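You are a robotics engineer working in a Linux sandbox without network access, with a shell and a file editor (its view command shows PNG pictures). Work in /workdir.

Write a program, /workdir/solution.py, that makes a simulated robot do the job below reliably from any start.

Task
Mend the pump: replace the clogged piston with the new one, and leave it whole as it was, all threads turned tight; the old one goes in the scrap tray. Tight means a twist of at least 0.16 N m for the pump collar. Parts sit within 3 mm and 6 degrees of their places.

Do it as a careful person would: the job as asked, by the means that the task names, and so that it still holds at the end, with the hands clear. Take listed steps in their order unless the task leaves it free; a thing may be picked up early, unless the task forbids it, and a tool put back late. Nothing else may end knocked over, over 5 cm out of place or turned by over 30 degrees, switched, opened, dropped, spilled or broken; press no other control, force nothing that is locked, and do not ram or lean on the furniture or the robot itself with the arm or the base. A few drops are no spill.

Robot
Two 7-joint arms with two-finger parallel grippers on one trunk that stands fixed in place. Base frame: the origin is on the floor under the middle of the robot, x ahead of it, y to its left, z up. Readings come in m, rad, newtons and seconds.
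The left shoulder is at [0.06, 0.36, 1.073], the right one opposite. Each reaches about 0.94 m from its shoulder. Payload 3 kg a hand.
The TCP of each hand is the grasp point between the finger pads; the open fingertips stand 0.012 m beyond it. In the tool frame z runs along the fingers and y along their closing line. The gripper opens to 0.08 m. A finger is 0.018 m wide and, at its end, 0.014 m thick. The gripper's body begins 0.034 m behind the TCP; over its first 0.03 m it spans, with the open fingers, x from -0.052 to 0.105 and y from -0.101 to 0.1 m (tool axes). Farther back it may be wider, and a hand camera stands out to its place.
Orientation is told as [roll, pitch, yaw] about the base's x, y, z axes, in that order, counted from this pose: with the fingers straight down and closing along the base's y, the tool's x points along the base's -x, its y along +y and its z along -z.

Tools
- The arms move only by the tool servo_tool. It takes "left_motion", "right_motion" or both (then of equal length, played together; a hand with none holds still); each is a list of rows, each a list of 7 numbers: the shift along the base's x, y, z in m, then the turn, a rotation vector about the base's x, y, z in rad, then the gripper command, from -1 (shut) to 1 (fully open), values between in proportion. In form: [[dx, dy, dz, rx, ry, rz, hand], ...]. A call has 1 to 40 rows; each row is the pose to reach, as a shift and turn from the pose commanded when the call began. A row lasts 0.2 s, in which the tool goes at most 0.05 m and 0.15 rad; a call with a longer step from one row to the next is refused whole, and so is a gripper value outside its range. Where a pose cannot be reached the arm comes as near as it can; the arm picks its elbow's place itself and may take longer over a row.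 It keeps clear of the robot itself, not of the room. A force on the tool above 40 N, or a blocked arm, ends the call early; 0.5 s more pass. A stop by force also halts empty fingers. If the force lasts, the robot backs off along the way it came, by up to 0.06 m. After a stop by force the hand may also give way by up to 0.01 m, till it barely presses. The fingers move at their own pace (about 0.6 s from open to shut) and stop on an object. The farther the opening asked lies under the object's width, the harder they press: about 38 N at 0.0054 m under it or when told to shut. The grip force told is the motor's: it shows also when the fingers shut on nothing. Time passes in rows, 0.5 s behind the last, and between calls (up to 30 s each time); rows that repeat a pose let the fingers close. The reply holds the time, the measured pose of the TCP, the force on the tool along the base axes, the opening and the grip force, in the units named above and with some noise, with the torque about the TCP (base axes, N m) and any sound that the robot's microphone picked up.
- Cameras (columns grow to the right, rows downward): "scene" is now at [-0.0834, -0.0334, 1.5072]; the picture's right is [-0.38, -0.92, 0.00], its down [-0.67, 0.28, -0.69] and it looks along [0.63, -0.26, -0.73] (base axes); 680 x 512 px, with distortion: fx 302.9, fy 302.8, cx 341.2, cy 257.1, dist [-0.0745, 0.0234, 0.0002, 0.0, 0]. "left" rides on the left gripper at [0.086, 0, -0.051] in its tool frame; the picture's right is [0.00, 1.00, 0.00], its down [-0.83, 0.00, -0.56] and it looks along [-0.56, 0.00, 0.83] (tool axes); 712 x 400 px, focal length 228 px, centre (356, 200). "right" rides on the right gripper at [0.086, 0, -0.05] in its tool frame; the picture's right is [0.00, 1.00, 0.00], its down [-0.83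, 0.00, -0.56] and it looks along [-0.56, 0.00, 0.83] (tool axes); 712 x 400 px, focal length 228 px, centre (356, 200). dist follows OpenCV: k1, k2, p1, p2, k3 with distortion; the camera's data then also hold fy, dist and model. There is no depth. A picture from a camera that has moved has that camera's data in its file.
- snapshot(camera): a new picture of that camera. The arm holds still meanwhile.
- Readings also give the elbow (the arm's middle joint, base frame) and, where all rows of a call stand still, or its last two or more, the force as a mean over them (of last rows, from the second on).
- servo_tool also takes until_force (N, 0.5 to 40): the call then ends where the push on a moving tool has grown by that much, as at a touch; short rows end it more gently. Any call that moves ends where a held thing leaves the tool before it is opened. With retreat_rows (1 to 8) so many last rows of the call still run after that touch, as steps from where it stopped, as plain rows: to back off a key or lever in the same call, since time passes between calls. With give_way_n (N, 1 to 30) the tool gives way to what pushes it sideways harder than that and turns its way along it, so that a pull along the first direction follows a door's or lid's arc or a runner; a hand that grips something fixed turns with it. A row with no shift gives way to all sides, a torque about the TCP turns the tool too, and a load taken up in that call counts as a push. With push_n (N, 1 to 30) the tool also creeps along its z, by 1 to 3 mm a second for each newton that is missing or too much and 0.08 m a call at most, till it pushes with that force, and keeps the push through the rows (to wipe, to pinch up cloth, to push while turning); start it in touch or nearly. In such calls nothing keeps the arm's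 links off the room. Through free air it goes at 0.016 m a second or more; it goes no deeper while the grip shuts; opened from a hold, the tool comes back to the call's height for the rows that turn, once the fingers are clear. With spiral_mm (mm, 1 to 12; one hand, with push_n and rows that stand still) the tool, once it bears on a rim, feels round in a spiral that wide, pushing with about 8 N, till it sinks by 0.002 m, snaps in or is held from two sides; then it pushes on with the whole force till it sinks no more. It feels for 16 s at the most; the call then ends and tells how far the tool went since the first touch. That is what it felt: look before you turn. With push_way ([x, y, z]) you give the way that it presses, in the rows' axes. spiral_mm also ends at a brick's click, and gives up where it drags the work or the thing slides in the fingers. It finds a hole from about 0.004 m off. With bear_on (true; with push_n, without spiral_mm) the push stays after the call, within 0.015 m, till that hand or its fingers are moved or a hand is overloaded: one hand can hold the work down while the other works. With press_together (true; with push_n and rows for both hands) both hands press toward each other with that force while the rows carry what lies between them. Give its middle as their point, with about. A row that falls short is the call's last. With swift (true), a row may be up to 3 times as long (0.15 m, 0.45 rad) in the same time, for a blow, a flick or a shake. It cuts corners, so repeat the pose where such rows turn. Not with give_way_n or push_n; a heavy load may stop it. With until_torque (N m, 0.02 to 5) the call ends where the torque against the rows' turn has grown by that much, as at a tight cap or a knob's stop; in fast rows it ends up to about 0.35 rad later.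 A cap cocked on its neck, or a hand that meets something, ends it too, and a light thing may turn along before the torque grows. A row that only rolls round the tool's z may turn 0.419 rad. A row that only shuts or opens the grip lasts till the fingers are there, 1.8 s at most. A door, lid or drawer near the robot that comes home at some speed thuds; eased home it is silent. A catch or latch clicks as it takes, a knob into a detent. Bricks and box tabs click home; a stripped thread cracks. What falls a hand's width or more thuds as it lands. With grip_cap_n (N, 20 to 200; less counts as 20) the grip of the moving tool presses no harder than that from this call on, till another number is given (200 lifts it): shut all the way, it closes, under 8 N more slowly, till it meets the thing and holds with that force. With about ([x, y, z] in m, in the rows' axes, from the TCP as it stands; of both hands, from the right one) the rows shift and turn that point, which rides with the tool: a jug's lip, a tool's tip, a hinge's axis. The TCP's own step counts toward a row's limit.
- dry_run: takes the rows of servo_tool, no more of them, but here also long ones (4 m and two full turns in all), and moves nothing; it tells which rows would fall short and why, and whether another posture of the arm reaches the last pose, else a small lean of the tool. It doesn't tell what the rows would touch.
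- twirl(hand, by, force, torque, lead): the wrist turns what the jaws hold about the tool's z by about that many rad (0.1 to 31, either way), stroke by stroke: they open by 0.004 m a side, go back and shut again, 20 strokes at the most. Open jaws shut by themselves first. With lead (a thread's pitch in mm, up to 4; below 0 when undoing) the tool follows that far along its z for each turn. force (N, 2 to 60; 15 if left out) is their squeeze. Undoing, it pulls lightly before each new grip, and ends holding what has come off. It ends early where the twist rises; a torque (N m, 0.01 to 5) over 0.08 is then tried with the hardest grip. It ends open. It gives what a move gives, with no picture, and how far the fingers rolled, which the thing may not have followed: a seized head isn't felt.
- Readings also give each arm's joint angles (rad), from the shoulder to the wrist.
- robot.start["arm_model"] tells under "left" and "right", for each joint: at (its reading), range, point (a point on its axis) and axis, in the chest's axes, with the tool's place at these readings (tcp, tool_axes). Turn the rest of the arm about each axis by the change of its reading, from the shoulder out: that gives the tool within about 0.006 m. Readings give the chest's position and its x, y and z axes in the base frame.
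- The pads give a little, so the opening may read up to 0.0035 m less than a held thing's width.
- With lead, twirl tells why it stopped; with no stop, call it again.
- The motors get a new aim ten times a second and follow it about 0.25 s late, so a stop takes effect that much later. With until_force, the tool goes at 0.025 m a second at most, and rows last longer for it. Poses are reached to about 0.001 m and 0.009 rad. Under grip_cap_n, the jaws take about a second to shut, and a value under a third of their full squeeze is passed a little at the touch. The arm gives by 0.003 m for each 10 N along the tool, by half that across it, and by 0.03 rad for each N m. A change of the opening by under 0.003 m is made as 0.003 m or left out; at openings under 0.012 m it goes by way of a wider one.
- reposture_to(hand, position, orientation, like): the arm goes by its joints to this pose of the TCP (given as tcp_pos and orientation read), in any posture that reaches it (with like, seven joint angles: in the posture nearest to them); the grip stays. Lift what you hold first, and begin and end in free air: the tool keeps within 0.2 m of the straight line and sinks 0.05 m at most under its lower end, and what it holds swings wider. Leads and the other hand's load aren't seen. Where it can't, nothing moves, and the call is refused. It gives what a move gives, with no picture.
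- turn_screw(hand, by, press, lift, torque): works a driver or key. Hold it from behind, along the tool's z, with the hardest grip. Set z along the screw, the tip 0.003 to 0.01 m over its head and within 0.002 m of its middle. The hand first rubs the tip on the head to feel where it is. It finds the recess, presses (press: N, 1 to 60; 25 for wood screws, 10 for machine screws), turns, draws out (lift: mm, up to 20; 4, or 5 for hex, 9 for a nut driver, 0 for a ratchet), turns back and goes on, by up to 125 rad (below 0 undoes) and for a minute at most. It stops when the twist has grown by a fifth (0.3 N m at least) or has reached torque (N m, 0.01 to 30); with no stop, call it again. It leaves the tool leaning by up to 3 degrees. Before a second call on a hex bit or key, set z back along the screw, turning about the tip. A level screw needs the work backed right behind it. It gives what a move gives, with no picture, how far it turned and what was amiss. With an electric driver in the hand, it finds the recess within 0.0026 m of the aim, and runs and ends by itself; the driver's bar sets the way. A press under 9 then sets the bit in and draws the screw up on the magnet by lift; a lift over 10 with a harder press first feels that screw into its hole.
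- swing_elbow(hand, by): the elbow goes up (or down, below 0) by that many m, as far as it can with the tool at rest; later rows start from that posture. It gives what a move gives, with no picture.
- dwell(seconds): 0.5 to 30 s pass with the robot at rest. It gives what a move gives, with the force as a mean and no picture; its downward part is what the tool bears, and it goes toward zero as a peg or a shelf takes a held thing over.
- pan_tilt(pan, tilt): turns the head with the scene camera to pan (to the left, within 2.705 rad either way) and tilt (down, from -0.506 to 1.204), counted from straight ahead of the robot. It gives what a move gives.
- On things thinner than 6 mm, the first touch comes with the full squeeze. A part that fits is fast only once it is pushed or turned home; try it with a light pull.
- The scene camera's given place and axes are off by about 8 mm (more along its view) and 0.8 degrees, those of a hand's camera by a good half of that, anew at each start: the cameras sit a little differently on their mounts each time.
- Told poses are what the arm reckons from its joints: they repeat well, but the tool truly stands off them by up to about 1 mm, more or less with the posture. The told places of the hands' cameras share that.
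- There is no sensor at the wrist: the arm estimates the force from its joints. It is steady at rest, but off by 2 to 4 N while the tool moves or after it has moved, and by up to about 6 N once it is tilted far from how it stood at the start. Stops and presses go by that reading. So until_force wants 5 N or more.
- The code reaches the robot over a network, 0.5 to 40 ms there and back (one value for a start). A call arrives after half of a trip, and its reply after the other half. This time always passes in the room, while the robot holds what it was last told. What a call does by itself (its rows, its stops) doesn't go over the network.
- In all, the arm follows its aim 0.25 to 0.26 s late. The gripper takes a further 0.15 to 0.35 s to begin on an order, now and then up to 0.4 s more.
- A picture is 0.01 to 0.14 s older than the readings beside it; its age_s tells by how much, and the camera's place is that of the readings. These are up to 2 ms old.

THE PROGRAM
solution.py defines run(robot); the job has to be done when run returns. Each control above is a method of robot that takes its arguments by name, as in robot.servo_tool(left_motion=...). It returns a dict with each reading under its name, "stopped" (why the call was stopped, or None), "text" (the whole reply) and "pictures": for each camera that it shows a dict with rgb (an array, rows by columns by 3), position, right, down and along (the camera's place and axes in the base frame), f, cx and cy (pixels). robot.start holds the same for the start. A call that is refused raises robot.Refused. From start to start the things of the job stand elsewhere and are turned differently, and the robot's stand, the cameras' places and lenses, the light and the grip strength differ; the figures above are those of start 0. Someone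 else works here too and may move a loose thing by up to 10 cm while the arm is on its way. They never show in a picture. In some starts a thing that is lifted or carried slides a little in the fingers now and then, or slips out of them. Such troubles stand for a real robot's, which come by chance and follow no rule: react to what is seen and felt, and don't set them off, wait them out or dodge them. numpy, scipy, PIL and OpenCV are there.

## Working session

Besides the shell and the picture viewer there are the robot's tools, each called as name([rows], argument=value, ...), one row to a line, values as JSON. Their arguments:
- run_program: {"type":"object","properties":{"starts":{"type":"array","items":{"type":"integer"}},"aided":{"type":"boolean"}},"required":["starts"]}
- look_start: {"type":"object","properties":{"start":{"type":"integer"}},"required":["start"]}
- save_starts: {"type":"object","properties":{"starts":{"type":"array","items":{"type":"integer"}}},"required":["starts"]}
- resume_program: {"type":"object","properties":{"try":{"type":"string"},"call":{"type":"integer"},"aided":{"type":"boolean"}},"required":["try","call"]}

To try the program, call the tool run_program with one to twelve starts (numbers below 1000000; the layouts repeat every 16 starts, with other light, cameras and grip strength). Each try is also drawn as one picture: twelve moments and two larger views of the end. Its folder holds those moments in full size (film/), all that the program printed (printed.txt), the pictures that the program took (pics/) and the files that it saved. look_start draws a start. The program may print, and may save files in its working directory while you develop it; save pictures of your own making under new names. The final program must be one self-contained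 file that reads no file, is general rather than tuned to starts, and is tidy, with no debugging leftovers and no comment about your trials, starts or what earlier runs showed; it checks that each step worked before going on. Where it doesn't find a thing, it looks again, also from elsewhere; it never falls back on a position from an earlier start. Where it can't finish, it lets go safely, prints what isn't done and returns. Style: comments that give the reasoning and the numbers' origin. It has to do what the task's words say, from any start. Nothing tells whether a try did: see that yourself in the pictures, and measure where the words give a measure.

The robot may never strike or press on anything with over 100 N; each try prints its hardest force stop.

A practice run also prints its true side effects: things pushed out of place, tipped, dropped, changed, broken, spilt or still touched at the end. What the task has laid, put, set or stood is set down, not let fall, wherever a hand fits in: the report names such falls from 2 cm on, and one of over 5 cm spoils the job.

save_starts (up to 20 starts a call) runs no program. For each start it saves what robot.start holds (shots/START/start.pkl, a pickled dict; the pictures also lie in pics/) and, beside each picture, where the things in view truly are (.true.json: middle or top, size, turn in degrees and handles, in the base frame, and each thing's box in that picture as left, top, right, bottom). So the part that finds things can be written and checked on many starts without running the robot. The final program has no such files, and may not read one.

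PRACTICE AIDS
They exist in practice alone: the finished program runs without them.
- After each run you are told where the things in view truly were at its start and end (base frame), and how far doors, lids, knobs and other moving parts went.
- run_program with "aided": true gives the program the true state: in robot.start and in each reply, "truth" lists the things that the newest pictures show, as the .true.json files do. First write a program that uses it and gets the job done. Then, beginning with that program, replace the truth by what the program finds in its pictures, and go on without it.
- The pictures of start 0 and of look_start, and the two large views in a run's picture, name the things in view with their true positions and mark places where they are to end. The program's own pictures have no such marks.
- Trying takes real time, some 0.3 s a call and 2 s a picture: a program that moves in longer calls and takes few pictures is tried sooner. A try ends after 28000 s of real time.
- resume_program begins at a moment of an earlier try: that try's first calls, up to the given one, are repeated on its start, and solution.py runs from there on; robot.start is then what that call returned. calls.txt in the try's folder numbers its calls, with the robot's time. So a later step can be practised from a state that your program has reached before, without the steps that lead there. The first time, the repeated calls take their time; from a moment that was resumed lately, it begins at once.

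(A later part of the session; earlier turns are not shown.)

```bash
cd /workdir && cat src/b_vision.py
```

```text
# ----------------------------------------------------------------------------
# Seeing. Things are found by their colours and then measured by laying the
# outline of their model on the edges in the pictures.
# ----------------------------------------------------------------------------
# Middle and spread of each paint as (log red/green, log blue/green, log
# brightness), after the camera's colour cast and gain have been taken out.
COLOURS = {
    "table": ((0.15, 0.19, -0.05), (0.19, 0.10, 0.55)),
    "navy": ((-0.21, 0.24, -0.85), (0.12, 0.12, 0.50)),
    "blue": ((-0.48, 0.52, -0.55), (0.22, 0.22, 0.70)),
    "pink": ((0.62, 0.33, -0.30), (0.30, 0.16, 0.80)),
    "maroon": ((0.42, 0.12, -0.50), (0.24, 0.12, 0.80)),
    "red": ((1.15, 0.00, -0.80), (0.45, 0.16, 0.80)),
    "brass": ((0.22, -0.50, -0.20), (0.14, 0.25, 0.70)),
    "dark": ((0.02, 0.05, -1.20), (0.14, 0.14, 0.55)),
    "white": ((0.02, 0.00, 0.00), (0.08, 0.08, 0.60)),
}
# Brightness and two colour differences: white on lilac differs mainly in the latter.
CONTRAST = np.array([[0.3, 0.5, 0.2], [1.5, -1.5, 0], [0, -1.5, 1.5]], np.float32)


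class View:
    """One picture with its camera. blinds are the robot's own parts in front of it."""

    def __init__(self, picture, grey, mount, blinds):
        rgb, self.f = np.asarray(picture["rgb"], np.uint8), picture["f"]
        self.middle = np.array([picture["cx"], picture["cy"]], float)
        self.size = np.array(rgb.shape[1::-1])
        self.logs = np.log(cv2.GaussianBlur(rgb.astype(np.float32), (0, 0), 0.7) + 8)
        self.sharp = rgb.astype(np.float32) @ CONTRAST.T
        axes = np.array([picture[k] for k in ("right", "down", "along")], float).T
        self.told = pose(picture["position"], Rotation.from_matrix(axes).as_matrix())
        self.T, self.grey, self.blinds, self.shades = self.told @ mount, grey, blinds, {}

    def own_grey(self):
        """Grey as this camera shows it: the cast of the open fingers, at the picture's brightness."""
        fingers = np.median(self.logs[325:350, np.r_[185:205, 507:527]], (0, 1))
        return fingers - fingers.mean() + np.percentile(self.logs.mean(2), 75)

    @property
    def eye(self):
        return self.T[:3, 3]

    def project(self, points):
        q = apply(inverse(self.T), points)
        return self.middle + self.f * q[..., :2] / np.maximum(q[..., 2:], 1e-4)

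    def rays(self, pixels):
        return np.column_stack([(pixels - self.middle) / self.f, np.ones(len(pixels))]) @ self.T[:3, :3].T

    def inside(self, pixels):
        return ((pixels > 2) & (pixels < self.size - 3)).all(-1)

    def shows(self, points, others=()):
        """Which points are in the picture and hidden neither by the hand nor by others."""
        flat = points.reshape(-1, 3)
        seen = self.inside(self.project(flat))
        for solid in self.blinds + list(others):
            seen &= solid.entry(self.eye, flat - self.eye) > 1
        return seen.reshape(points.shape[:-1])

    def shade(self, colour, slack=1.0):
        """For each pixel, from 0 to 1, how well it matches a paint (with slack, also in shadow)."""
        if (colour, slack) not in self.shades:
            r, g, b = np.moveaxis(self.logs - np.float32(self.grey), -1, 0)
            tone = r - g, b - g, np.maximum((r + g + b) / 3, -1.3)  # darker than the collar is all one
            off = sum(((f - m) / s) ** 2 for f, m, s in zip(tone, *COLOURS[colour]))
            self.shades[colour, slack] = (1 / (1 + (off / slack ** 2) ** 3)).astype(np.float32)
        return self.shades[colour, slack]

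    def read(self, image, points):
        """An image's values at the pixels that points fall on."""
        u, v = np.moveaxis(np.clip(self.project(points) + 0.5, 0, self.size - 1).astype(int), -1, 0)
        return image[v, u]


def outline(view, solids, others):
    """The visible outline of solids: points, pixels, outward normals and paints."""
    points, pixels, normals, owner = [], [], [], []
    for k, solid in enumerate(solids):
        step = 4 * norm(solid.T[:3, 3] - view.eye) / view.f  # a sample every 4 pixels
        P, tangent = solid.edges(view.eye, step)
        uv = view.project(P)
        along = (view.project(P + 0.01 * step * tangent) - uv) * 100
        keep = view.inside(uv) & (norm(along) > 1) & (solid.colour is not None)
        n = along[keep, ::-1] * (1, -1) / norm(along[keep])[:, None]
        n *= np.sign(((uv[keep] - view.project(solid.T[:3, 3])) * n).sum(1))[:, None]
        points.append(P[keep]), pixels.append(uv[keep]), normals.append(n), owner.append(np.full(len(n), k))
    points, pixels, normals, owner = map(np.concatenate, (points, pixels, normals, owner))
    # A line counts where the ray just inside it meets its own solid first and
    # the ray just outside meets another paint.
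    everything = solids + others + view.blinds
    paints = np.array([str(s.colour) for s in everything] + [""])
    rays = view.rays(np.vstack([pixels - normals, pixels + 2 * normals]))
    depth = np.array([s.entry(view.eye, rays) for s in everything] + [np.full(len(rays), 1e9)])
    inner, outer = depth.argmin(0).reshape(2, -1)
    keep = (inner == owner) & (paints[outer] != paints[owner])
    return points[keep], pixels[keep], normals[keep], paints[owner[keep]]


def find_edges(view, pixels, normals, paints, reach):
    """Offset (pixels, outward) and clarity of the best edge across each outline point."""
    steps = np.arange(-reach - 3, reach + 3.1, 0.5)
    grid = (pixels[:, None] + steps[:, None] * normals[:, None]).astype(np.float32)
    side = np.float32(normals[:, None, ::-1] * (1.2, -1.2))

    def profile(image):
        return sum(cv2.remap(image, grid + k * side, None, cv2.INTER_LINEAR) for k in (-1, 0, 1)) / 3

    colours = profile(view.sharp)
    slope = norm(colours[:, 2:] - colours[:, :-2])[:, 3:-3]
    within, beyond = np.zeros((2,) + slope.shape)
    for paint in set(paints):
        these = paints == paint
        within[these] = profile(view.shade(paint, 2.0))[these, :-8]
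        beyond[these] = profile(view.shade(paint))[these, 8:]
    # An edge is a peak of the slope with the right paint within it, and best none beyond.
    clarity = np.minimum(slope / 12, 1) * within * (1 - 0.6 * beyond)
    peak = (slope[:, 1:-1] >= slope[:, :-2]) & (slope[:, 1:-1] > slope[:, 2:])
    offsets = steps[5:-5]
    merit = peak * clarity[:, 1:-1] * np.sqrt(slope[:, 1:-1]) / (1 + (offsets / reach) ** 2)
    i, k = np.arange(len(pixels)), merit.argmax(1)
    a, b, c = slope[i, k], slope[i, k + 1], slope[i, k + 2]
    fine = np.clip((c - a) / np.maximum(2 * (2 * b - a - c), 1e-6), -0.5, 0.5)
    return offsets[k] + 0.5 * fine, clarity[i, k + 1] * peak[i, k]


def fit(free, views, others=(), reaches=(8, 5, 3, 2), mount=None):
    """Move things till their outlines lie on the edges in all views.

    free maps each thing to its freedom. With mount (the camera's freedom on the
    hand) that is solved for too and left in the views.
    """
    things, first, eye = list(free), [t.T for t in free], [v.T for v in views]
    x = np.zeros(6 * len(things) + 6)
    for reach in reaches:
        rows, offsets, weights = [np.zeros((0, len(x)))], [[]], [[]]
        for view in views:
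            for k, thing in enumerate(things):
                rest = [s for t in things if t is not thing for s in t.placed()] + list(others)
                P, uv, n, paints = outline(view, thing.placed(), rest)
                if not len(P):
                    continue
                offset, clarity = find_edges(view, uv, n, paints, reach)
                # m: pixels across the edge for each m that the point moves.
                q = apply(inverse(view.T), P)
                m = np.column_stack([n, -(n * q[:, :2]).sum(1) / q[:, 2]]) * view.f / q[:, 2:]
                J = np.zeros((len(P), len(x)))
                if mount is not None:
                    J[:, -6:] = -np.hstack([m, np.cross(q, m)]) @ mount
                m = m @ view.T[:3, :3].T
                J[:, 6 * k:6 * k + 6] = np.hstack([m, np.cross(P - thing.T[:3, 3], m)]) @ free[thing]
                rows.append(J), offsets.append(offset), weights.append(clarity)
        J, offset, clarity = map(np.concatenate, (rows, offsets, weights))
        step, left = np.zeros(len(x)), offset
        for scale in np.geomspace(reach, max(reach / 4, 0.7), 5):
            w = clarity / (1 + (left / scale) ** 2) ** 2  # stray edges lose their say
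            step = np.linalg.solve((J.T * w) @ J + np.eye(len(x)), (J.T * w) @ offset - x)
            left = offset - J @ step
        x += step
        for k, thing in enumerate(things):
            thing.T = nudged(first[k], *(free[thing] @ x[6 * k:6 * k + 6]).reshape(2, 3))
        if mount is not None:
            for view, T in zip(views, eye):
                view.T = T @ pose(*(mount @ x[-6:]).reshape(2, 3))


def ring(radius, n=8, z=0.0):
    a = np.arange(n) * 2 * np.pi / n
    return np.column_stack([radius * np.cos(a), radius * np.sin(a), np.full(n, z)])


def peaks(places, scores, apart, count):
    """Indices of the best scores whose places are some way apart."""
    scores, found = scores.copy(), []
    while len(found) < count and scores.max() > 0:
        found.append(scores.argmax())
        scores[norm(places - places[found[-1]]) < apart] = 0
    return found


def agreement(views, scores, seen):
    """Mean score over the views that show a place; few views count for less."""
    return (np.array(scores) * seen).sum(0) / (np.sum(seen, 0) + 0.15 * len(views))


def paint_match(views, marks, places, turn, others=()):
    """How well all marks (paint: points) show their paint, for a thing at each of places."""
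    scores = [np.prod([view.read(view.shade(paint), places[:, None] + apply(turn, points)).mean(1)
                       for paint, points in marks.items()], 0) ** (1 / len(marks)) for view in views]
    return agreement(views, scores, [view.shows(places, others) for view in views])


def search_pump(views, places):
    """Rough pose of the holder, at one of places, and its score.

    The leaflet shows drawings of the same pump; only the real one has table all
    round it and stays in one place from view to view.
    """
    marks = {"navy": grid((-0.05, 0.05), (-0.03, 0, 0.03), (0.004,)), "dark": ring(0.021, 6, 0.095),
             "table": np.vstack([grid((-0.075, 0.075), (-0.035, 0.035), (0,)), grid((-0.04, 0.04), (-0.052, 0.052), (0,))])}
    places = places[np.argsort(-paint_match(views, {"dark": marks["dark"]}, places, spin(0 * Z)))[:6000]]
    turns = [spin(a * Z) for a in np.arange(-90, 90, 7.5) * np.pi / 180]
    scores = np.array([paint_match(views, marks, places, turn) for turn in turns])
    k, i = np.unravel_index(scores.argmax(), scores.shape)
    return nudged(turns[k], places[i]), scores.max()


def likeness(thing, views, others):
    """From 0 to 1: the share of its outline that lies on an edge with the right paint within."""
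    marks = []
    for view in views:
        _, uv, n, paints = outline(view, thing.placed(), list(others))
        if len(uv):
            offset, clarity = find_edges(view, uv, n, paints, 3)
            u, v = np.clip(uv + (offset[:, None] - 2.5) * n + 0.5, 0, view.size - 1).astype(int).T
            paint = np.array([view.shade(p, 1.3)[j, i] for p, i, j in zip(paints, u, v)])
            marks += list(paint * np.minimum(clarity / 0.4, 1) * (np.abs(offset) < 1.6))
    return np.sum(marks) / max(len(marks), 25)


def hole_shows(thing, views):
    """How well the collar's hole or the head's socket shows: outlines hardly tell top from bottom.

    Both are dark, but for the hole of an overturned collar, which shows the lit table.
    """
    contrasts = [0]
    for view in views if thing.hole is not None else ():
        points = apply(thing.T, np.vstack([ring(0.002, 4, thing.hole), ring(0.012, 8, thing.hole)]))
        if view.shows(points).all() and (thing.hole > 0 or apply(inverse(thing.T), view.eye)[2] < 0):
            tone = view.read(view.logs, points).mean(1)
            lit = 1 if thing.hole > 0 and thing.T[2, 2] < 0.7 else -1
            contrasts.append(np.clip(lit * (tone[:4].mean() - np.median(tone[4:])), -0.3, 0.6))
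    return np.sum(contrasts) / len(views)


def search(thing, views, places, others):
    """Look for a thing resting at one of places on the table. Sets its pose; returns its likeness."""
    key, skin = thing.solids[0], thing.skin
    middle, size = key.T[:3, 3], key.half[:2].max()
    marks = {}
    for s in thing.solids:
        long = np.eye(3)[s.half.argmax()] * s.half.max()
        points = ring(0.65 * size, 6) if s is key and s.round else np.outer((-0.85, 0, 0.85), long)
        marks[s.colour] = np.vstack([marks.get(s.colour, np.zeros((0, 3))), apply(s.T, points) - middle])
    # First: patches of the right paint and size that stand out from what is round them.
    spots, scores = places + 0.013 * Z, []
    for view in views:
        inner = spots[:, None] + ring(0.7 * key.half[:2].min(), 6)
        tone = view.read(view.logs, inner).mean(1, keepdims=True)
        contrast = np.minimum(norm(view.read(view.logs, spots[:, None] + ring(1.1 * size + 0.012)) - tone) / 0.2, 1)
        scores.append(view.read(view.shade(key.colour), inner).mean(1) * contrast.mean(1) ** 2)
    scores = agreement(views, scores, [view.shows(spots, others) for view in views])
    # Then at each patch: for each way of lying the likeliest heading, laid on the edges.
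    found = [(0, 0, None)]
    for i in peaks(places, scores * (scores > 0.4 * scores.max()), 0.025, 4):
        near = places[i] + grid(*[np.linspace(-1, 1, 9) * max(0.01, 0.35 * size)] * 2, (0,))
        for lean, roll in thing.rests:
            tries = []
            for way in np.arange(0, 2 * np.pi, 0.2):
                turn = spin(way * Z) @ spin(lean * Y) @ spin(roll * Z)
                middles = near + (apply(turn, middle)[2] - apply(turn, skin)[:, 2].min()) * Z
                match = paint_match(views, marks, middles, turn, others)
                # Of the places that match about equally well, the middle one.
                tries.append((match.max(), nudged(turn, middles[match >= 0.97 * match.max()].mean(0)) @ pose(-middle)))
            tries.sort(key=lambda t: -t[0])
            for _, thing.T in tries[:1] if lean in (0, np.pi) else tries[:8:2]:
                fit({thing: thing.leeway(0.006, 0.2)}, views, others, (12, 8, 5, 3))
                if min(s.distance(apply(thing.T, skin)).min() for s in others) < -0.008:
                    continue  # it cannot lie inside something else
                score = likeness(thing, views, others)
                found.append((score * (1 + 0.4 * hole_shows(thing, views)), score, thing.T))
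    _, score, thing.T = max(found, key=lambda f: f[0])
    return score


def search_leaflet(views, frame):
    """The leaflet that leans beside the pump, as a list of one solid or none.

    Its face is the plane on which all views show the same print.
    """
    face = grid(np.linspace(-0.09, 0.09, 37), np.linspace(0.03, 0.2, 35), (0,))
    prints = [cv2.GaussianBlur(view.logs.mean(2), (0, 0), 1.5) for view in views]

    def plane(way, off, lean):
        return frame @ spin(way * Z) @ pose(off * Y, (np.pi / 2 - lean) * X)

    def sameness(guess):
        points = apply(plane(*guess), face)
        rows = np.array([v.read(p, points) for v, p in zip(views, prints) if v.inside(v.project(points)).mean() > 0.8])
        if len(rows) < 3:
            return 0
        rows -= rows.mean(1, keepdims=True)
        rows /= norm(rows)[:, None] + 1e-9
        return (norm(rows.sum(0)) ** 2 - len(rows)) / (len(rows) * (len(rows) - 1))

    best = max(grid((0, np.pi), np.arange(0.04, 0.2, 0.008), np.arange(0.2, 0.8, 0.08)), key=sameness)
    for step in (1, 0.5, 0.25):
        best = max(best + step * grid(*[np.arange(-2, 3)] * 3) * (0.03, 0.004, 0.03), key=sameness)
    if sameness(best) < 0.35:
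        return []
    # It reaches along its foot to where the table shows again.
    along = np.arange(-0.4, 0.401, 0.01)
    foot = apply(plane(*best), grid(along, (0.03,), (0,)))
    table = agreement(views, [v.read(v.shade("table"), foot) for v in views], [v.shows(foot) for v in views]) > 0.5
    ends = along[table & (along < -0.05)].max(initial=-0.4), along[table & (along > 0.05)].min(initial=0.4)
    return [block((1000 * ends[0], -20, -200), (1000 * ends[1], 330, 0)).placed(plane(*best))]


def map_table(views, frame, others):
    """Places on the table's plane, and how far each lies inside its painted top (outside: below 0)."""
    step, xs, ys = 0.005, np.arange(-0.5, 0.5, 0.005), np.arange(-0.4, 0.4, 0.005)
    places = apply(frame, grid(xs, ys, (0,)))
    painted = agreement(views, [v.read(v.shade("table"), places) for v in views], [v.shows(places, others) for v in views])
    patches, _ = ndimage.label(ndimage.binary_opening(painted.reshape(len(xs), -1) > 0.3, iterations=2))
    sizes = np.bincount(patches.ravel()) * (np.arange(patches.max() + 1) > 0)
    # The top is convex, so the hull of its large patches also covers stains and what stands on it.
    cells = np.argwhere(sizes[patches] > 0.15 * sizes.max())[:, ::-1].astype(np.int32)
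    top = np.pad(cv2.fillConvexPoly(np.zeros(patches.shape, np.uint8), cv2.convexHull(cells), 1), 1) > 0
    inside = ndimage.distance_transform_edt(top) - ndimage.distance_transform_edt(~top)
    return places, step * inside[1:-1, 1:-1].ravel()
```

```bash
cd /workdir && cat src/c_motion.py src/d_scene.py
```

```text
# ----------------------------------------------------------------------------
# Moving. The hand comes to things and leaves them straight up and down, so a
# map of heights is enough to keep it clear of them.
# ----------------------------------------------------------------------------
class Mishap(Exception):
    """A step went wrong in a way that a fresh look and another go may mend."""


class Stuck(Exception):
    """The job cannot be finished."""


class Relief:
    """The height of the table and the solids on it, each widened by a margin."""
    CELL, CELLS = 0.003, 600

    def __init__(self, centre, solids, margin):
        self.corner = centre[:2] - self.CELL * self.CELLS / 2
        top = np.full((self.CELLS, self.CELLS), centre[2], np.float32)
        for solid in solids:
            extent = np.abs(solid.T[:2, :3]) @ solid.half
            low, high = self.cells(solid.T[:2, 3] + np.outer((-1, 1), extent))
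            i, j = grid(*map(np.arange, low, high + 1)).T
            sky = solid.T[:3, 3] + 100 * Z  # far enough for the rays to be upright
            floor = np.column_stack([self.corner + self.CELL * np.column_stack([i, j]), 0 * i])
            top[i, j] = np.maximum(top[i, j], sky[2] * (1 - solid.entry(sky, floor - sky)))
        across = 2 * round(margin / self.CELL) + 1
        self.top = cv2.dilate(top, cv2.getStructuringElement(cv2.MORPH_ELLIPSE, (across, across)))

    def cells(self, points):
        return np.clip((points[:, :2] - self.corner) / self.CELL + 0.5, 0, self.CELLS - 1).astype(int)

    def under(self, points):
        return self.top[tuple(self.cells(points).T)]

    def clearance(self, points):
        return (points[:, 2] - self.under(points)).min()


DOWN = spin(np.pi * Y)  # the tool at orientation (0, 0, 0)


@lru_cache(None)
def hand_skin(*openings):
    """Points all over the hand, with the fingers at each of openings."""
    fingers = [s.skin(0.007) for opening in openings for s in hand_solids(opening)[:4]]
    body, camera, wrist = hand_solids(0)[4:]
    return np.vstack(fingers + [body.skin(0.013), camera.skin(0.013), wrist.skin(0.025)])


class Arm:
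    """One arm: what it can reach, and moves along paths of tool poses."""
    # From arm_model: the wrist joint lies 0.207 m behind the TCP and 0.088 m off
    # the tool's axis; upper arm and forearm are 0.327 and 0.393 m long.
    WRIST, UPPER, FORE = np.array([-0.088, 0, 0.207]), 0.327, 0.393
    # The last joint's range as the hand's yaw, counted from the arm's own bearing, less 0.15 rad.
    YAWS = -1.92, 3.5
    FOREARM = rod((55, 0, -45), (-190, 0, 160), 70).skin(0.025)

    def __init__(self, robot, side):
        self.robot, self.side, self.reading, self.gap = robot, side, robot.start, FULLY_OPEN
        self.shoulder = np.array([0.06, 0.36 if side == "left" else -0.36, 1.073])

    def read(self, name):
        return np.array(self.reading[f"{self.side}_{name}"])

    @property
    def tool(self):
        return pose(self.read("tcp_pos"), Rotation.from_euler("xyz", self.read("orientation")).as_matrix()) @ DOWN

    def bearing(self, place):
        return heading(place - self.shoulder)

    def facing(self, place, yaw, lean=0.0):
        """Tool pose at place, with yaw counted from the arm's bearing and the fingers leant outward."""
        return pose(place, self.bearing(place) * Z) @ spin(-lean * Y) @ spin(yaw * Z) @ DOWN

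    def split(self, T):
        """A tool pose as position, lean (a rotation vector) and yaw, unwrapped to the last joint's range."""
        lean, middle = swing(-Z, T[:3, 2]), self.bearing(T[:3, 3]) + np.mean(self.YAWS)
        return np.r_[T[:3, 3], lean, middle + wrap(heading((spin(-lean) @ T @ DOWN)[:, 0]) - middle)]

    def wrist(self, T):
        """The wrist joint's frame: x away from the shoulder, z up the tool."""
        return pose(T[:3, 3], swing(-Z, T[:3, 2])) @ spin(self.bearing(T[:3, 3]) * Z) @ pose(self.WRIST)

    def strain(self, T):
        """How awkward a tool pose is with the elbow up; infinite where it is out of reach."""
        wrist = self.wrist(T)
        span = wrist[:3, 3] - self.shoulder
        length = norm(span)
        if length > 0.695 or norm(span[:2]) < 0.27:  # stretched, or folded against the trunk
            return np.inf
        # The forearm's direction in the wrist's frame; its axis dips 0.21 rad more than the bone.
        bend = np.arccos((length ** 2 + self.FORE ** 2 - self.UPPER ** 2) / (2 * length * self.FORE))
        dip = np.arcsin(-span[2] / length) + bend + 0.21
        ahead, aside, _ = apply(spin(heading(span) * Z) @ spin(dip * Y), X) @ wrist[:3, :3]
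        # Past straight, the wrist bends only 0.58 rad more, and hardly sideways.
        if ahead < -0.48 or (ahead < 0.15 and abs(aside) > 0.2):
            return np.inf
        yaw = self.split(T)[6] - self.bearing(T[:3, 3]) - np.arctan2(aside, max(ahead, 0.3))
        if not self.YAWS[0] < yaw < self.YAWS[1]:
            return np.inf
        return angle(T[:3, 2], -Z) ** 2 + 0.02 * abs(yaw - 0.3) + 10 * max(0, length - 0.67)

    def body(self, T, *openings):
        """Points all over hand, wrist and forearm."""
        forearm = pose(self.wrist(T)[:3, 3], self.bearing(T[:3, 3]) * Z)
        return np.vstack([apply(T, hand_skin(*openings)), apply(forearm, self.FOREARM)])

    def path(self, start, goal, step=0.03):
        """Poses from start to goal; the yaw goes the way round that the last joint allows."""
        a, b = self.split(start), self.split(goal)
        n = int(max(norm((b - a)[:3]) / step, (norm((b - a)[3:6]) + abs(b - a)[6]) / 0.13)) + 1
        return [pose(s[:3], s[3:6]) @ spin(s[6] * Z) @ DOWN for s in np.linspace(a, b, n + 1)]

    def rows(self, start, poses):
        """Rows that lead from start through poses, with the turns unwrapped."""
        rows, turn = [], np.zeros(3)
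        for T in poses:
            short = rotvec(T @ inverse(start))
            turn = min(short, short * (1 - 2 * np.pi / max(norm(short), 1e-9)), key=lambda t: norm(t - turn))
            rows.append([*map(float, T[:3, 3] - start[:3, 3]), *map(float, turn), 2 * self.gap / FULLY_OPEN - 1])
        return rows

    def reaches(self, goal):
        """Whether the robot itself says that it gets from here to goal."""
        start = self.tool
        rows = self.rows(start, self.path(start, goal)[::-3][::-1])
        return "fall short" not in self.robot.dry_run(**{f"{self.side}_motion": rows})["text"]

    def heed(self, reply):
        """Take in a reply. True if the call ended at the touch or twist asked for."""
        self.reading, stop = reply, reply["stopped"]
        if stop and "asked" not in stop:
            raise Mishap(stop)
        return bool(stop)

    def play(self, rows, **options):
        return self.heed(self.robot.servo_tool(**{f"{self.side}_motion": rows}, **options))

    def move(self, goal, step=0.03, **options):
        """Go to goal, step m a row. True if it stopped on the way, as options asked."""
        path = self.path(self.tool, goal, step)
        for k in range(0, len(path) - 1, 22):  # less than half a turn in a call
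            rows = self.rows(path[k], path[k + 1:k + 23])
            if self.play(rows + rows[-1:], **options):
                return True
        return False

    def shift(self, by=(0, 0, 0), roll=0.0, step=0.03, pace=0.4, **options):
        """Shift and turn about the upright from the pose last commanded, which holds under a load."""
        n = int(max(norm(np.array(by)) / step, abs(roll) / pace)) + 1
        rows = np.linspace(0, np.r_[by, 0, 0, roll], n + 1)[1:].tolist()
        return self.play([row + [2 * self.gap / FULLY_OPEN - 1] for row in rows], **options)

    def fingers(self, gap):
        """Open or shut the fingers; returns the opening that they come to."""
        if gap != self.gap:
            self.gap = min(gap, FULLY_OPEN)
            self.shift()
        return float(self.read("opening"))


# ----------------------------------------------------------------------------
# What is known of the table, and the looking that keeps it up to date. All is
# seen with the right hand's camera, whose place is known best to the hand.
# ----------------------------------------------------------------------------
class Scene:
    # Views from all round a place, as (yaw, lean) of the tool.
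    ROUND = (-0.8, 0), (0.4, 0.35), (1.57, 0), (3.0, 0.25)
    # Least likeness: of a thing where it was expected, and of one found by searching.
    THERE, FOUND = 0.45, 0.67

    def __init__(self, robot, arm):
        self.robot, self.arm = robot, arm
        self.holder, self.tray, self.cup = Thing("holder", HOLDER), Thing("scrap tray", TRAY), Thing("cup", CUP)
        self.head, self.collar = head(), collar()
        self.old, self.new = piston("clogged piston", "pink", "maroon"), piston("new piston", "blue", "white")
        self.loose = [self.tray, self.new, self.old, self.collar, self.head]
        self.leaflet, self.grey, self.mount = [], None, np.eye(4)
        self.held = self.grip = None  # the part in the fingers, and the tool's pose in its frame
        self.spout = None  # the head's pose in the whole pump
        self.places = self.room = None  # see map_table

    @property
    def foot(self):
        """The point of the table under the barrel."""
        return self.holder.T[:3, 3]

    def seat(self, part):
        return self.spout if part is self.head else raised(self.holder.T, part.seat)

    def on_pump(self, part):
        if part.T is None:
            return False
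        off = part.T[:3, 3] - self.foot
        return norm(off[:2]) < 0.015 and off[2] > 0.04 and part.T[2, 2] > 0.9

    def shut_in(self, thing):
        """A piston under the collar hardly shows, and cannot get out either."""
        return thing in (self.old, self.new) and self.on_pump(thing) and self.on_pump(self.collar)

    def in_tray(self, part):
        return (np.abs(apply(inverse(self.tray.T), part.middle())) < (0.079, 0.054, 0.05)).all()

    def solids(self, *but):
        things = [t for t in [self.holder, self.cup] + self.loose if t.T is not None]
        return self.leaflet + [s for t in things if t is not self.held and t not in but for s in t.placed()]

    def travel(self, goal):
        """Go to goal: up, across as low as clears everything by 12 mm, and down."""
        arm, relief, start = self.arm, Relief(self.foot, self.solids(), 0.012), self.arm.tool
        level = max(start[2, 3], goal[2, 3])
        path = arm.path(raised(start, level - start[2, 3]), raised(goal, level - goal[2, 3]), 0.015)
        load = apply(inverse(self.grip), self.held.skin) if self.held else np.zeros((0, 3))
        opening = round(float(arm.read("opening")), 2)
        clear = min(relief.clearance(np.vstack([arm.body(T, opening), apply(T, load)])) for T in path)
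        for T in raised(path[0], max(0, 0.012 - clear)), raised(path[-1], max(0, 0.012 - clear)), goal:
            if norm(T[:3, 3] - arm.tool[:3, 3]) + 0.1 * norm(rotvec(T @ inverse(arm.tool))) > 0.001:
                arm.move(T)

    def look(self):
        blinds = [s.placed(self.arm.tool) for s in hand_solids(float(self.arm.read("opening")))[:5]]
        return View(self.robot.snapshot(camera="right")["pictures"]["right"], self.grey, self.mount, blinds)

    def look_at(self, place, distance, yaw, lean=0.0):
        """A view with the fingers pointing at place, leant as reach demands and raised over what is in the way."""
        arm, relief = self.arm, Relief(self.foot, self.solids(), 0.012)
        for lean in sorted(np.arange(-0.5, 0.9, 0.05), key=lambda other: abs(other - lean)):
            T = arm.facing(place, yaw, lean) @ pose(-distance * Z)
            T = raised(T, max(0, 0.015 - relief.clearance(arm.body(T, arm.gap))))
            if arm.strain(T) < np.inf:
                self.travel(T)
                break
        return self.look()

    def survey(self, place):
        """Views from all round, from 0.32 m up: that is over the leaflet."""
        self.arm.fingers(FULLY_OPEN)
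        return [self.look_at(place, 0.32 / np.cos(lean), yaw, lean) for yaw, lean in self.ROUND]

    def balance(self, views):
        self.grey = np.median([view.own_grey() for view in views], 0)
        for view in views:
            view.grey, view.shades = self.grey, {}

    def find_pump(self):
        """Find the pump from high up, then measure it and the camera's mounting together."""
        arm, views = self.arm, []
        arm.shift(max(0, 1.2 - arm.tool[2, 3]) * Z)
        for stands in ((0.5, -0.45), (0.55, -0.2), (0.5, 0.05)), ((0.55, -0.65), (0.35, -0.3), (0.65, -0.3)):
            for x, y in stands:
                arm.move(arm.facing(np.array([x, y, 1.2]), 0))
                views.append(self.look())
            self.balance(views)
            # Anywhere in the right arm's reach, on a top of a table's usual height.
            places = grid(np.arange(0.35, 0.95, 0.008), np.arange(-0.75, 0.35, 0.008), np.arange(0.70, 0.79, 0.02))
            self.holder.T, score = search_pump(views, places)
            note("overview", score, self.holder.T)
            if score > 0.3 and self.measure_pump():
                return
        raise Stuck("the pump is not to be seen")

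    def measure_pump(self):
        views = self.survey(self.foot)
        self.balance(views)
        near = np.arange(-0.032, 0.033, 0.004)
        rough, _ = search_pump(views, self.foot + grid(near, near, near[::2]))
        stack = [s.placed(pose(part.seat * Z)) for part in (self.old, self.collar, self.head) for s in part.solids
                 if norm(s.T[:2, 3]) < 1e-6]
        pump = Thing("pump", HOLDER + stack, T=rough)

        def settle():
            for view in views:
                view.T = view.told
            fit({pump: freedom(0.01, (0, 0, 0.1))}, views, (), (16, 12, 8, 5, 3, 2, 2), freedom(0.006, 0.008))
            self.holder.T, self.mount = pump.T, inverse(views[0].told) @ views[0].T
            for part in self.old, self.collar:
                part.T = self.seat(part)

        settle()
        note("pump", likeness(pump, views, []), pump.T)
        if likeness(pump, views, []) < self.THERE:
            return False
        self.leaflet = search_leaflet(views, pump.T)
        views += [self.look_at(self.foot + 0.1 * Z, 0.1, yaw, lean) for yaw, lean in ((3.0, 0.25), (1.57, 0), (0, 0.25))]
        settle()

        def spout_match(T):
            self.head.T = T
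            fit({self.head: freedom(0.0005, (0, 0, 0.15))}, views[4:], self.solids(self.head), (8, 4, 2))
            return likeness(self.head, views, self.solids(self.head)), self.head.T

        tries = [spout_match(pump.T @ pose(self.head.seat * Z, a * Z)) for a in np.arange(0, 2 * np.pi, 0.3)]
        score, self.spout = max(tries, key=lambda t: t[0])
        self.head.T = self.spout
        note("pump", likeness(pump, views, []), pump.T, "head", score, self.spout, "mount", self.mount)
        self.places, self.room = map_table(views[:4], pump.T, self.solids())
        if search(self.cup, views[:4], self.free_places(), self.solids()) < self.THERE:
            self.cup.T = None
        self.find_things(views[:4])
        return True

    def free_places(self):
        """Where a thing may lie: on the table up to its taped edge, in the tray or on the holder's plate."""
        places = self.places[self.room > -0.045]
        heights = Relief(self.foot, self.solids(), 0.006).under(places)
        return np.column_stack([places[:, :2], heights])[heights < self.foot[2] + 0.008]

    def check(self, thing, views):
        """Measure a thing anew near where it should be. If it is not there, its place is forgotten."""
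        others, leeway = self.solids(thing), thing.leeway(0.006, 0.2)
        if self.on_pump(thing):  # a piston may lean in the barrel; collar and head may sit high
            leeway = freedom((0.001, 0.001, 0.001 if thing in (self.old, self.new) else 0.004), (0.06, 0.06, 0.15))
        before = thing.T
        fit({thing: leeway}, views, others, (12, 8, 5, 3, 2))
        note("check", thing.name, likeness(thing, views, others), thing.T, "moved", 1000 * (thing.T - before)[:3, 3])
        if likeness(thing, views, others) < self.THERE:
            thing.T = None
        return thing.T is not None

    def find(self, thing, views):
        """Search views for a thing. Anything but a clear upright find is looked at closely."""
        places = self.free_places()
        for _ in range(3):
            others = self.solids(thing)
            found = [(search(thing, views, places, others), thing.T)]
            if thing is not self.tray:  # it may have fallen back on to the pump
                thing.T = raised(self.seat(thing), 2.5 * PITCH * (thing is self.collar))
                if not self.shut_in(thing) and self.check(thing, views):
                    found.append((likeness(thing, views, others), thing.T))
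            score, thing.T = max(found, key=lambda f: f[0])
            note("find", thing.name, score, thing.T)
            if score < 0.3:
                break
            upright = thing.T[2, 2] > 0.999 and not self.on_pump(thing)
            if score > (0.6 if thing is self.tray else 0.75) and upright:
                return
            place = thing.middle()
            close = [self.look_at(place, 0.1, yaw, 0.2) for yaw in (3.0, 1.4, -0.2)]
            if self.check(thing, close) and likeness(thing, close, others) > self.FOUND:
                return
            places = places[norm(places[:, :2] - place[:2]) > 0.03]
        thing.T = None

    def find_things(self, views=None):
        """Bring all loose things up to date; for a lost one, look from further along the table too."""
        for along in 0, -0.2, 0.15:
            views = views or self.survey(apply(self.holder.T, along * X))
            for thing in self.loose:
                if thing.T is not None and along == 0 and not self.shut_in(thing):
                    self.check(thing, views)
            for thing in self.loose:
                if thing.T is None:
                    self.find(thing, views)
            lost, views = [thing.name for thing in self.loose if thing.T is None], None
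            if not lost:
                return
        raise Stuck(f"the {lost[0]} is not to be found")

    def check_held(self):
        """Measure how the held part sits in the fingers. Returns how far it has slid."""
        part, tool, view, others = self.held, self.arm.tool, self.look(), self.solids()
        load, tries = Thing(part.name, part.placed(inverse(self.grip))), []
        # Between flat pads it can slide and pivot, but hardly shift across them.
        for slide, pivot in (0, 0), (0.007, 0), (0, 0.2), (0, -0.2), (0.005, 0.45), (0.005, -0.45):
            load.T = nudged(tool, -slide * Z, pivot * tool[:3, 1])
            fit({load: freedom((0.004, 0.001, 0.004), (0.02, 0.15, 0.02), tool)}, [view], others, (20, 12, 8, 6, 4, 3, 2))
            tries.append((likeness(load, [view], others) - 0.05 * bool(slide or pivot), load.T))
        score, T = max(tries, key=lambda t: t[0])
        note("held", part.name, np.array([t[0] for t in tries]), 1000 * (inverse(tool) @ T)[:3, 3], np.degrees(rotvec(inverse(tool) @ T)))
        if score < 0.3:
            raise Mishap(f"the {part.name} does not show in the fingers")
        before, part.T = tool @ inverse(self.grip), T @ inverse(self.grip)
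        self.grip = inverse(part.T) @ tool
        return norm(apply(part.T, part.skin) - apply(before, part.skin)).max()
```

```bash
cd /workdir && cat src/e_hand.py
```

```text
# ----------------------------------------------------------------------------
# Handling. A grip is the tool's pose in a part's frame. It is chosen so that the
# hand fits both where the part lies and where it is to go.
# ----------------------------------------------------------------------------
def grips(part):
    """All grips that fit a part, each with a cost; the first ones are straight down its axis."""
    found = []
    fingers = hand_solids(part.width + 0.002)[:6]
    leans = np.arange(-2.4, 2.41, 0.15)
    for (k, hold), lean, back, turn in product(enumerate(part.holds), leans, (0, 0.007), (0, np.pi)[:2 - part.round]):
        grip = pose(hold * Z, turn * Z) @ spin(lean * Y) @ DOWN @ pose(-back * Z)
        if min(s.distance(apply(inverse(grip), part.skin)).min() for s in fingers) > 0:
            found.append((0.2 * abs(lean) + 0.05 * k + 20 * back, grip))
    return sorted(found, key=lambda f: f[0])


class Hand:
    HOVER = 0.05  # over a grip: the part is in full view, and the fingertips are above it

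    def __init__(self, scene):
        self.scene, self.arm = scene, scene.arm
        self.grips = {part: grips(part) for part in scene.loose[1:]}

    def costs(self, part, poses, grips):
        """What it costs to hold part by each grip (rows) at each pose; infinite where the hand does not fit."""
        scene, arm = self.scene, self.arm
        tight, wide = (Relief(scene.foot, scene.solids(part), margin) for margin in (0.005, 0.018))
        table = np.full((len(grips), len(poses)), np.inf)
        for (i, (cost, grip)), (j, T) in product(enumerate(grips), enumerate(poses)):
            tool = T @ grip
            if cost < np.inf and tool[2, 2] < -0.4 and (strain := arm.strain(tool)) < np.inf:
                body = arm.body(tool, part.width, part.gap)
                if tight.clearance(body) > 0.0015:
                    # The camera looks 0.6 rad off the fingers; the flatter its view, the worse it judges distance.
                    flat = max(0, angle(tool[:3, :3] @ (-0.56, 0, 0.83), -Z) - 0.6)
                    table[i, j] = cost + strain + flat + 0.3 * (wide.clearance(body) < 0)
        return table

    def cheapest(self, tables, poses, grips):
        """The cheapest grip, with its pose in each table, that the robot confirms it reaches; or None."""
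        for _ in range(12):
            total = sum(table.min(1, initial=np.inf) for table in tables)
            i = total.argmin()
            if total[i] == np.inf:
                break
            columns = [table[i].argmin() for table in tables]
            for table, these, j in zip(tables, poses, columns):
                if not self.arm.reaches(these[j] @ grips[i][1]):
                    note("dry run fails", self.arm.split(these[j] @ grips[i][1]))
                    table[i, j] = np.inf
                    break
            else:
                note("plan cost", total[i], [self.arm.split(these[j] @ grips[i][1]) for these, j in zip(poses, columns)])
                return grips[i][1], [these[j] for these, j in zip(poses, columns)]
        return None

    def spots(self, part, count=3):
        """Free places to put a part by: near the pump, well inside the table's edge and apart from other things."""
        scene = self.scene
        places, room = scene.places[scene.room > 0.02], scene.room[scene.room > 0.02]
        gap = np.min([s.distance(places + 0.02 * Z) for s in scene.solids(part)], 0)
        # The hand's body, 0.1 m to each side, must also pass pistons that stand or will stand in the tray.
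        tall = [scene.tray.middle()] + [p.middle() for p in (scene.old, scene.new) if p.T is not None and p is not part]
        apart = np.min([norm(places[:, :2] - p[:2]) for p in tall], 0)
        score = 1 + np.minimum(room, 0.045) + np.minimum(gap, 0.06) + np.minimum(apart, 0.125)
        score -= 0.1 * norm(places - scene.foot) + 0.5 * np.maximum(0, norm((places - self.arm.shoulder)[:, :2]) - 0.7)
        return places[peaks(places, score * (gap > 0.03), 0.07, count)]

    def resting(self, part, places, rests, ways):
        """Poses in which part can rest at places without touching anything else."""
        relief = Relief(self.scene.foot, self.scene.solids(part), 0.006)
        poses = [part.resting(place, way, rest) for place in places for rest in rests
                 for way in (ways[:1] if part.round and rest[0] in (0, np.pi) else ways)]
        return [T for T in poses if relief.clearance(apply(T, part.skin)) > -0.002]

    def plan(self, part, goals, straight):
        """A grip and the part's pose to go with it, and None or else a stop where it is to be put down and taken anew."""
        grips, here = self.grips[part], part.spins(part.T)
        allowed = [(np.inf if straight and cost > 0.001 else cost, grip) for cost, grip in grips]
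        last = self.costs(part, goals, allowed)
        first = self.costs(part, here, allowed)
        if choice := self.cheapest([first, last], [here, goals], grips):
            return choice[0], choice[1][0], None

        def link(a, b):
            return (a.min(1, initial=np.inf) + b.min(1, initial=np.inf)).min()

        # No one grip serves: go by way of one or two stops, upright or on its side.
        rests = [rest for rest in part.rests if rest[0] < 3]
        ways = self.arm.bearing(self.scene.foot) + np.arange(4) * np.pi / 2
        stops = [part.spins(T) for T in self.resting(part, self.spots(part), rests, ways)]
        first, tables = self.costs(part, here, grips), [self.costs(part, stop, grips) for stop in stops]
        onward = [link(table, last) for table in tables]
        onward = [min(own, *(1 + link(table, b) + then for b, then in zip(tables, onward))) for table, own in zip(tables, onward)]
        note("stops", np.array([link(first, t) for t in tables]), np.array(onward))
        for k in np.argsort([link(first, table) + then for table, then in zip(tables, onward)]):
            if onward[k] < np.inf and (choice := self.cheapest([first, tables[k]], [here, stops[k]], grips)):
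                return choice[0], choice[1][0], stops[k]
        raise Stuck(f"the hand finds no way to take the {part.name} as it lies")

    def close_on(self, part):
        """Shut the fingers on part. The pads give up to 3.5 mm; any other width is not the part."""
        if not -0.0045 < self.arm.fingers(0) - part.width < 0.002:
            raise Mishap(f"the fingers did not get hold of the {part.name}")

    def pick_up(self, part, grip):
        """Take part by grip, after a last look. False, with nothing done, if it has been moved."""
        scene, arm, before = self.scene, self.arm, part.T
        arm.fingers(part.gap)
        scene.travel(raised(part.T @ grip, self.HOVER))
        if not scene.check(part, [scene.look()]):
            raise Mishap(f"the {part.name} is no longer where it was")
        if norm(apply(part.T, part.skin) - apply(before, part.skin)).max() > 0.008:
            return False
        arm.move(raised(part.T @ grip, 0.025))
        if arm.move(part.T @ grip, 0.005, until_force=8):
            raise Mishap(f"the hand met something on its way to the {part.name}")
        self.close_on(part)
        scene.held, scene.grip = part, grip
        # A seated head lets go at about 10 N; anything else comes freely.
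        if arm.shift(0.02 * Z, step=0.003, until_force=30):
            raise Mishap(f"the {part.name} does not come away")
        return True

    def fetch(self, part, goals, straight=False):
        """End up holding part by a grip that can bring it to one of goals."""
        for _ in range(6):
            grip, part.T, stop = self.plan(part, goals, straight)
            if self.pick_up(part, grip):
                if stop is None:
                    return
                self.set_down(self.carry(stop))
        raise Mishap(f"the {part.name} could not be brought into a good grip")

    def carry(self, goals, height=0.02):
        """Bring the held part to height over the best of goals, as it really sits in the fingers. Returns that goal."""
        scene = self.scene
        for _ in range(3):
            grips = [(0, scene.grip)]
            choice = self.cheapest([self.costs(scene.held, goals, grips)], [goals], grips)
            if choice is None:
                break
            goal = choice[1][0]
            scene.travel(raised(goal @ scene.grip, height))
            if scene.check_held() < 0.006:
                return goal
        raise Mishap(f"the {scene.held.name} sits badly in the fingers")

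    def lower(self, goal, start=0.008, force=5):
        """Lower the held part on to goal by touch, from start over it. Returns how high over goal it stopped."""
        arm, tool = self.arm, goal @ self.scene.grip
        arm.move(raised(tool, start), 0.01)
        arm.move(raised(tool, -0.008), 0.003, until_force=force)
        note("lowered", 1000 * (arm.tool - tool)[:3, 3], arm.read("contact_force"))
        return arm.tool[2, 3] - tool[2, 3]

    def let_go(self):
        """Open, rise, and see that the part has stayed."""
        scene, arm, part = self.scene, self.arm, self.scene.held
        part.T, scene.held = arm.tool @ inverse(scene.grip), None
        arm.fingers(part.gap)
        arm.shift(self.HOVER * Z, step=0.01)
        if not scene.check(part, [scene.look()]):
            raise Mishap(f"the {part.name} has not stayed where it was put")

    def set_down(self, goal):
        if self.lower(goal) > 0.006:
            raise Mishap(f"something is in the way of the {self.scene.held.name}")
        self.scene.grip = inverse(nudged(goal, (self.arm.tool - goal @ self.scene.grip)[:3, 3] * (1, 1, 0))) @ self.arm.tool
        self.let_go()

    def put_by(self):
        """Set the held part down on a free spot: upright if the grip allows it, else as it can rest."""
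        part, grips = self.scene.held, [(0, self.scene.grip)]
        for rest, place in product(part.rests, self.spots(part)):
            goals = [T for R in self.resting(part, [place], [rest], np.arange(12) * np.pi / 6) for T in part.spins(R)]
            if self.costs(part, goals, grips).min(initial=np.inf) < np.inf:
                return self.set_down(self.carry(goals))
        raise Stuck(f"there is no room to put the {part.name} by")
```

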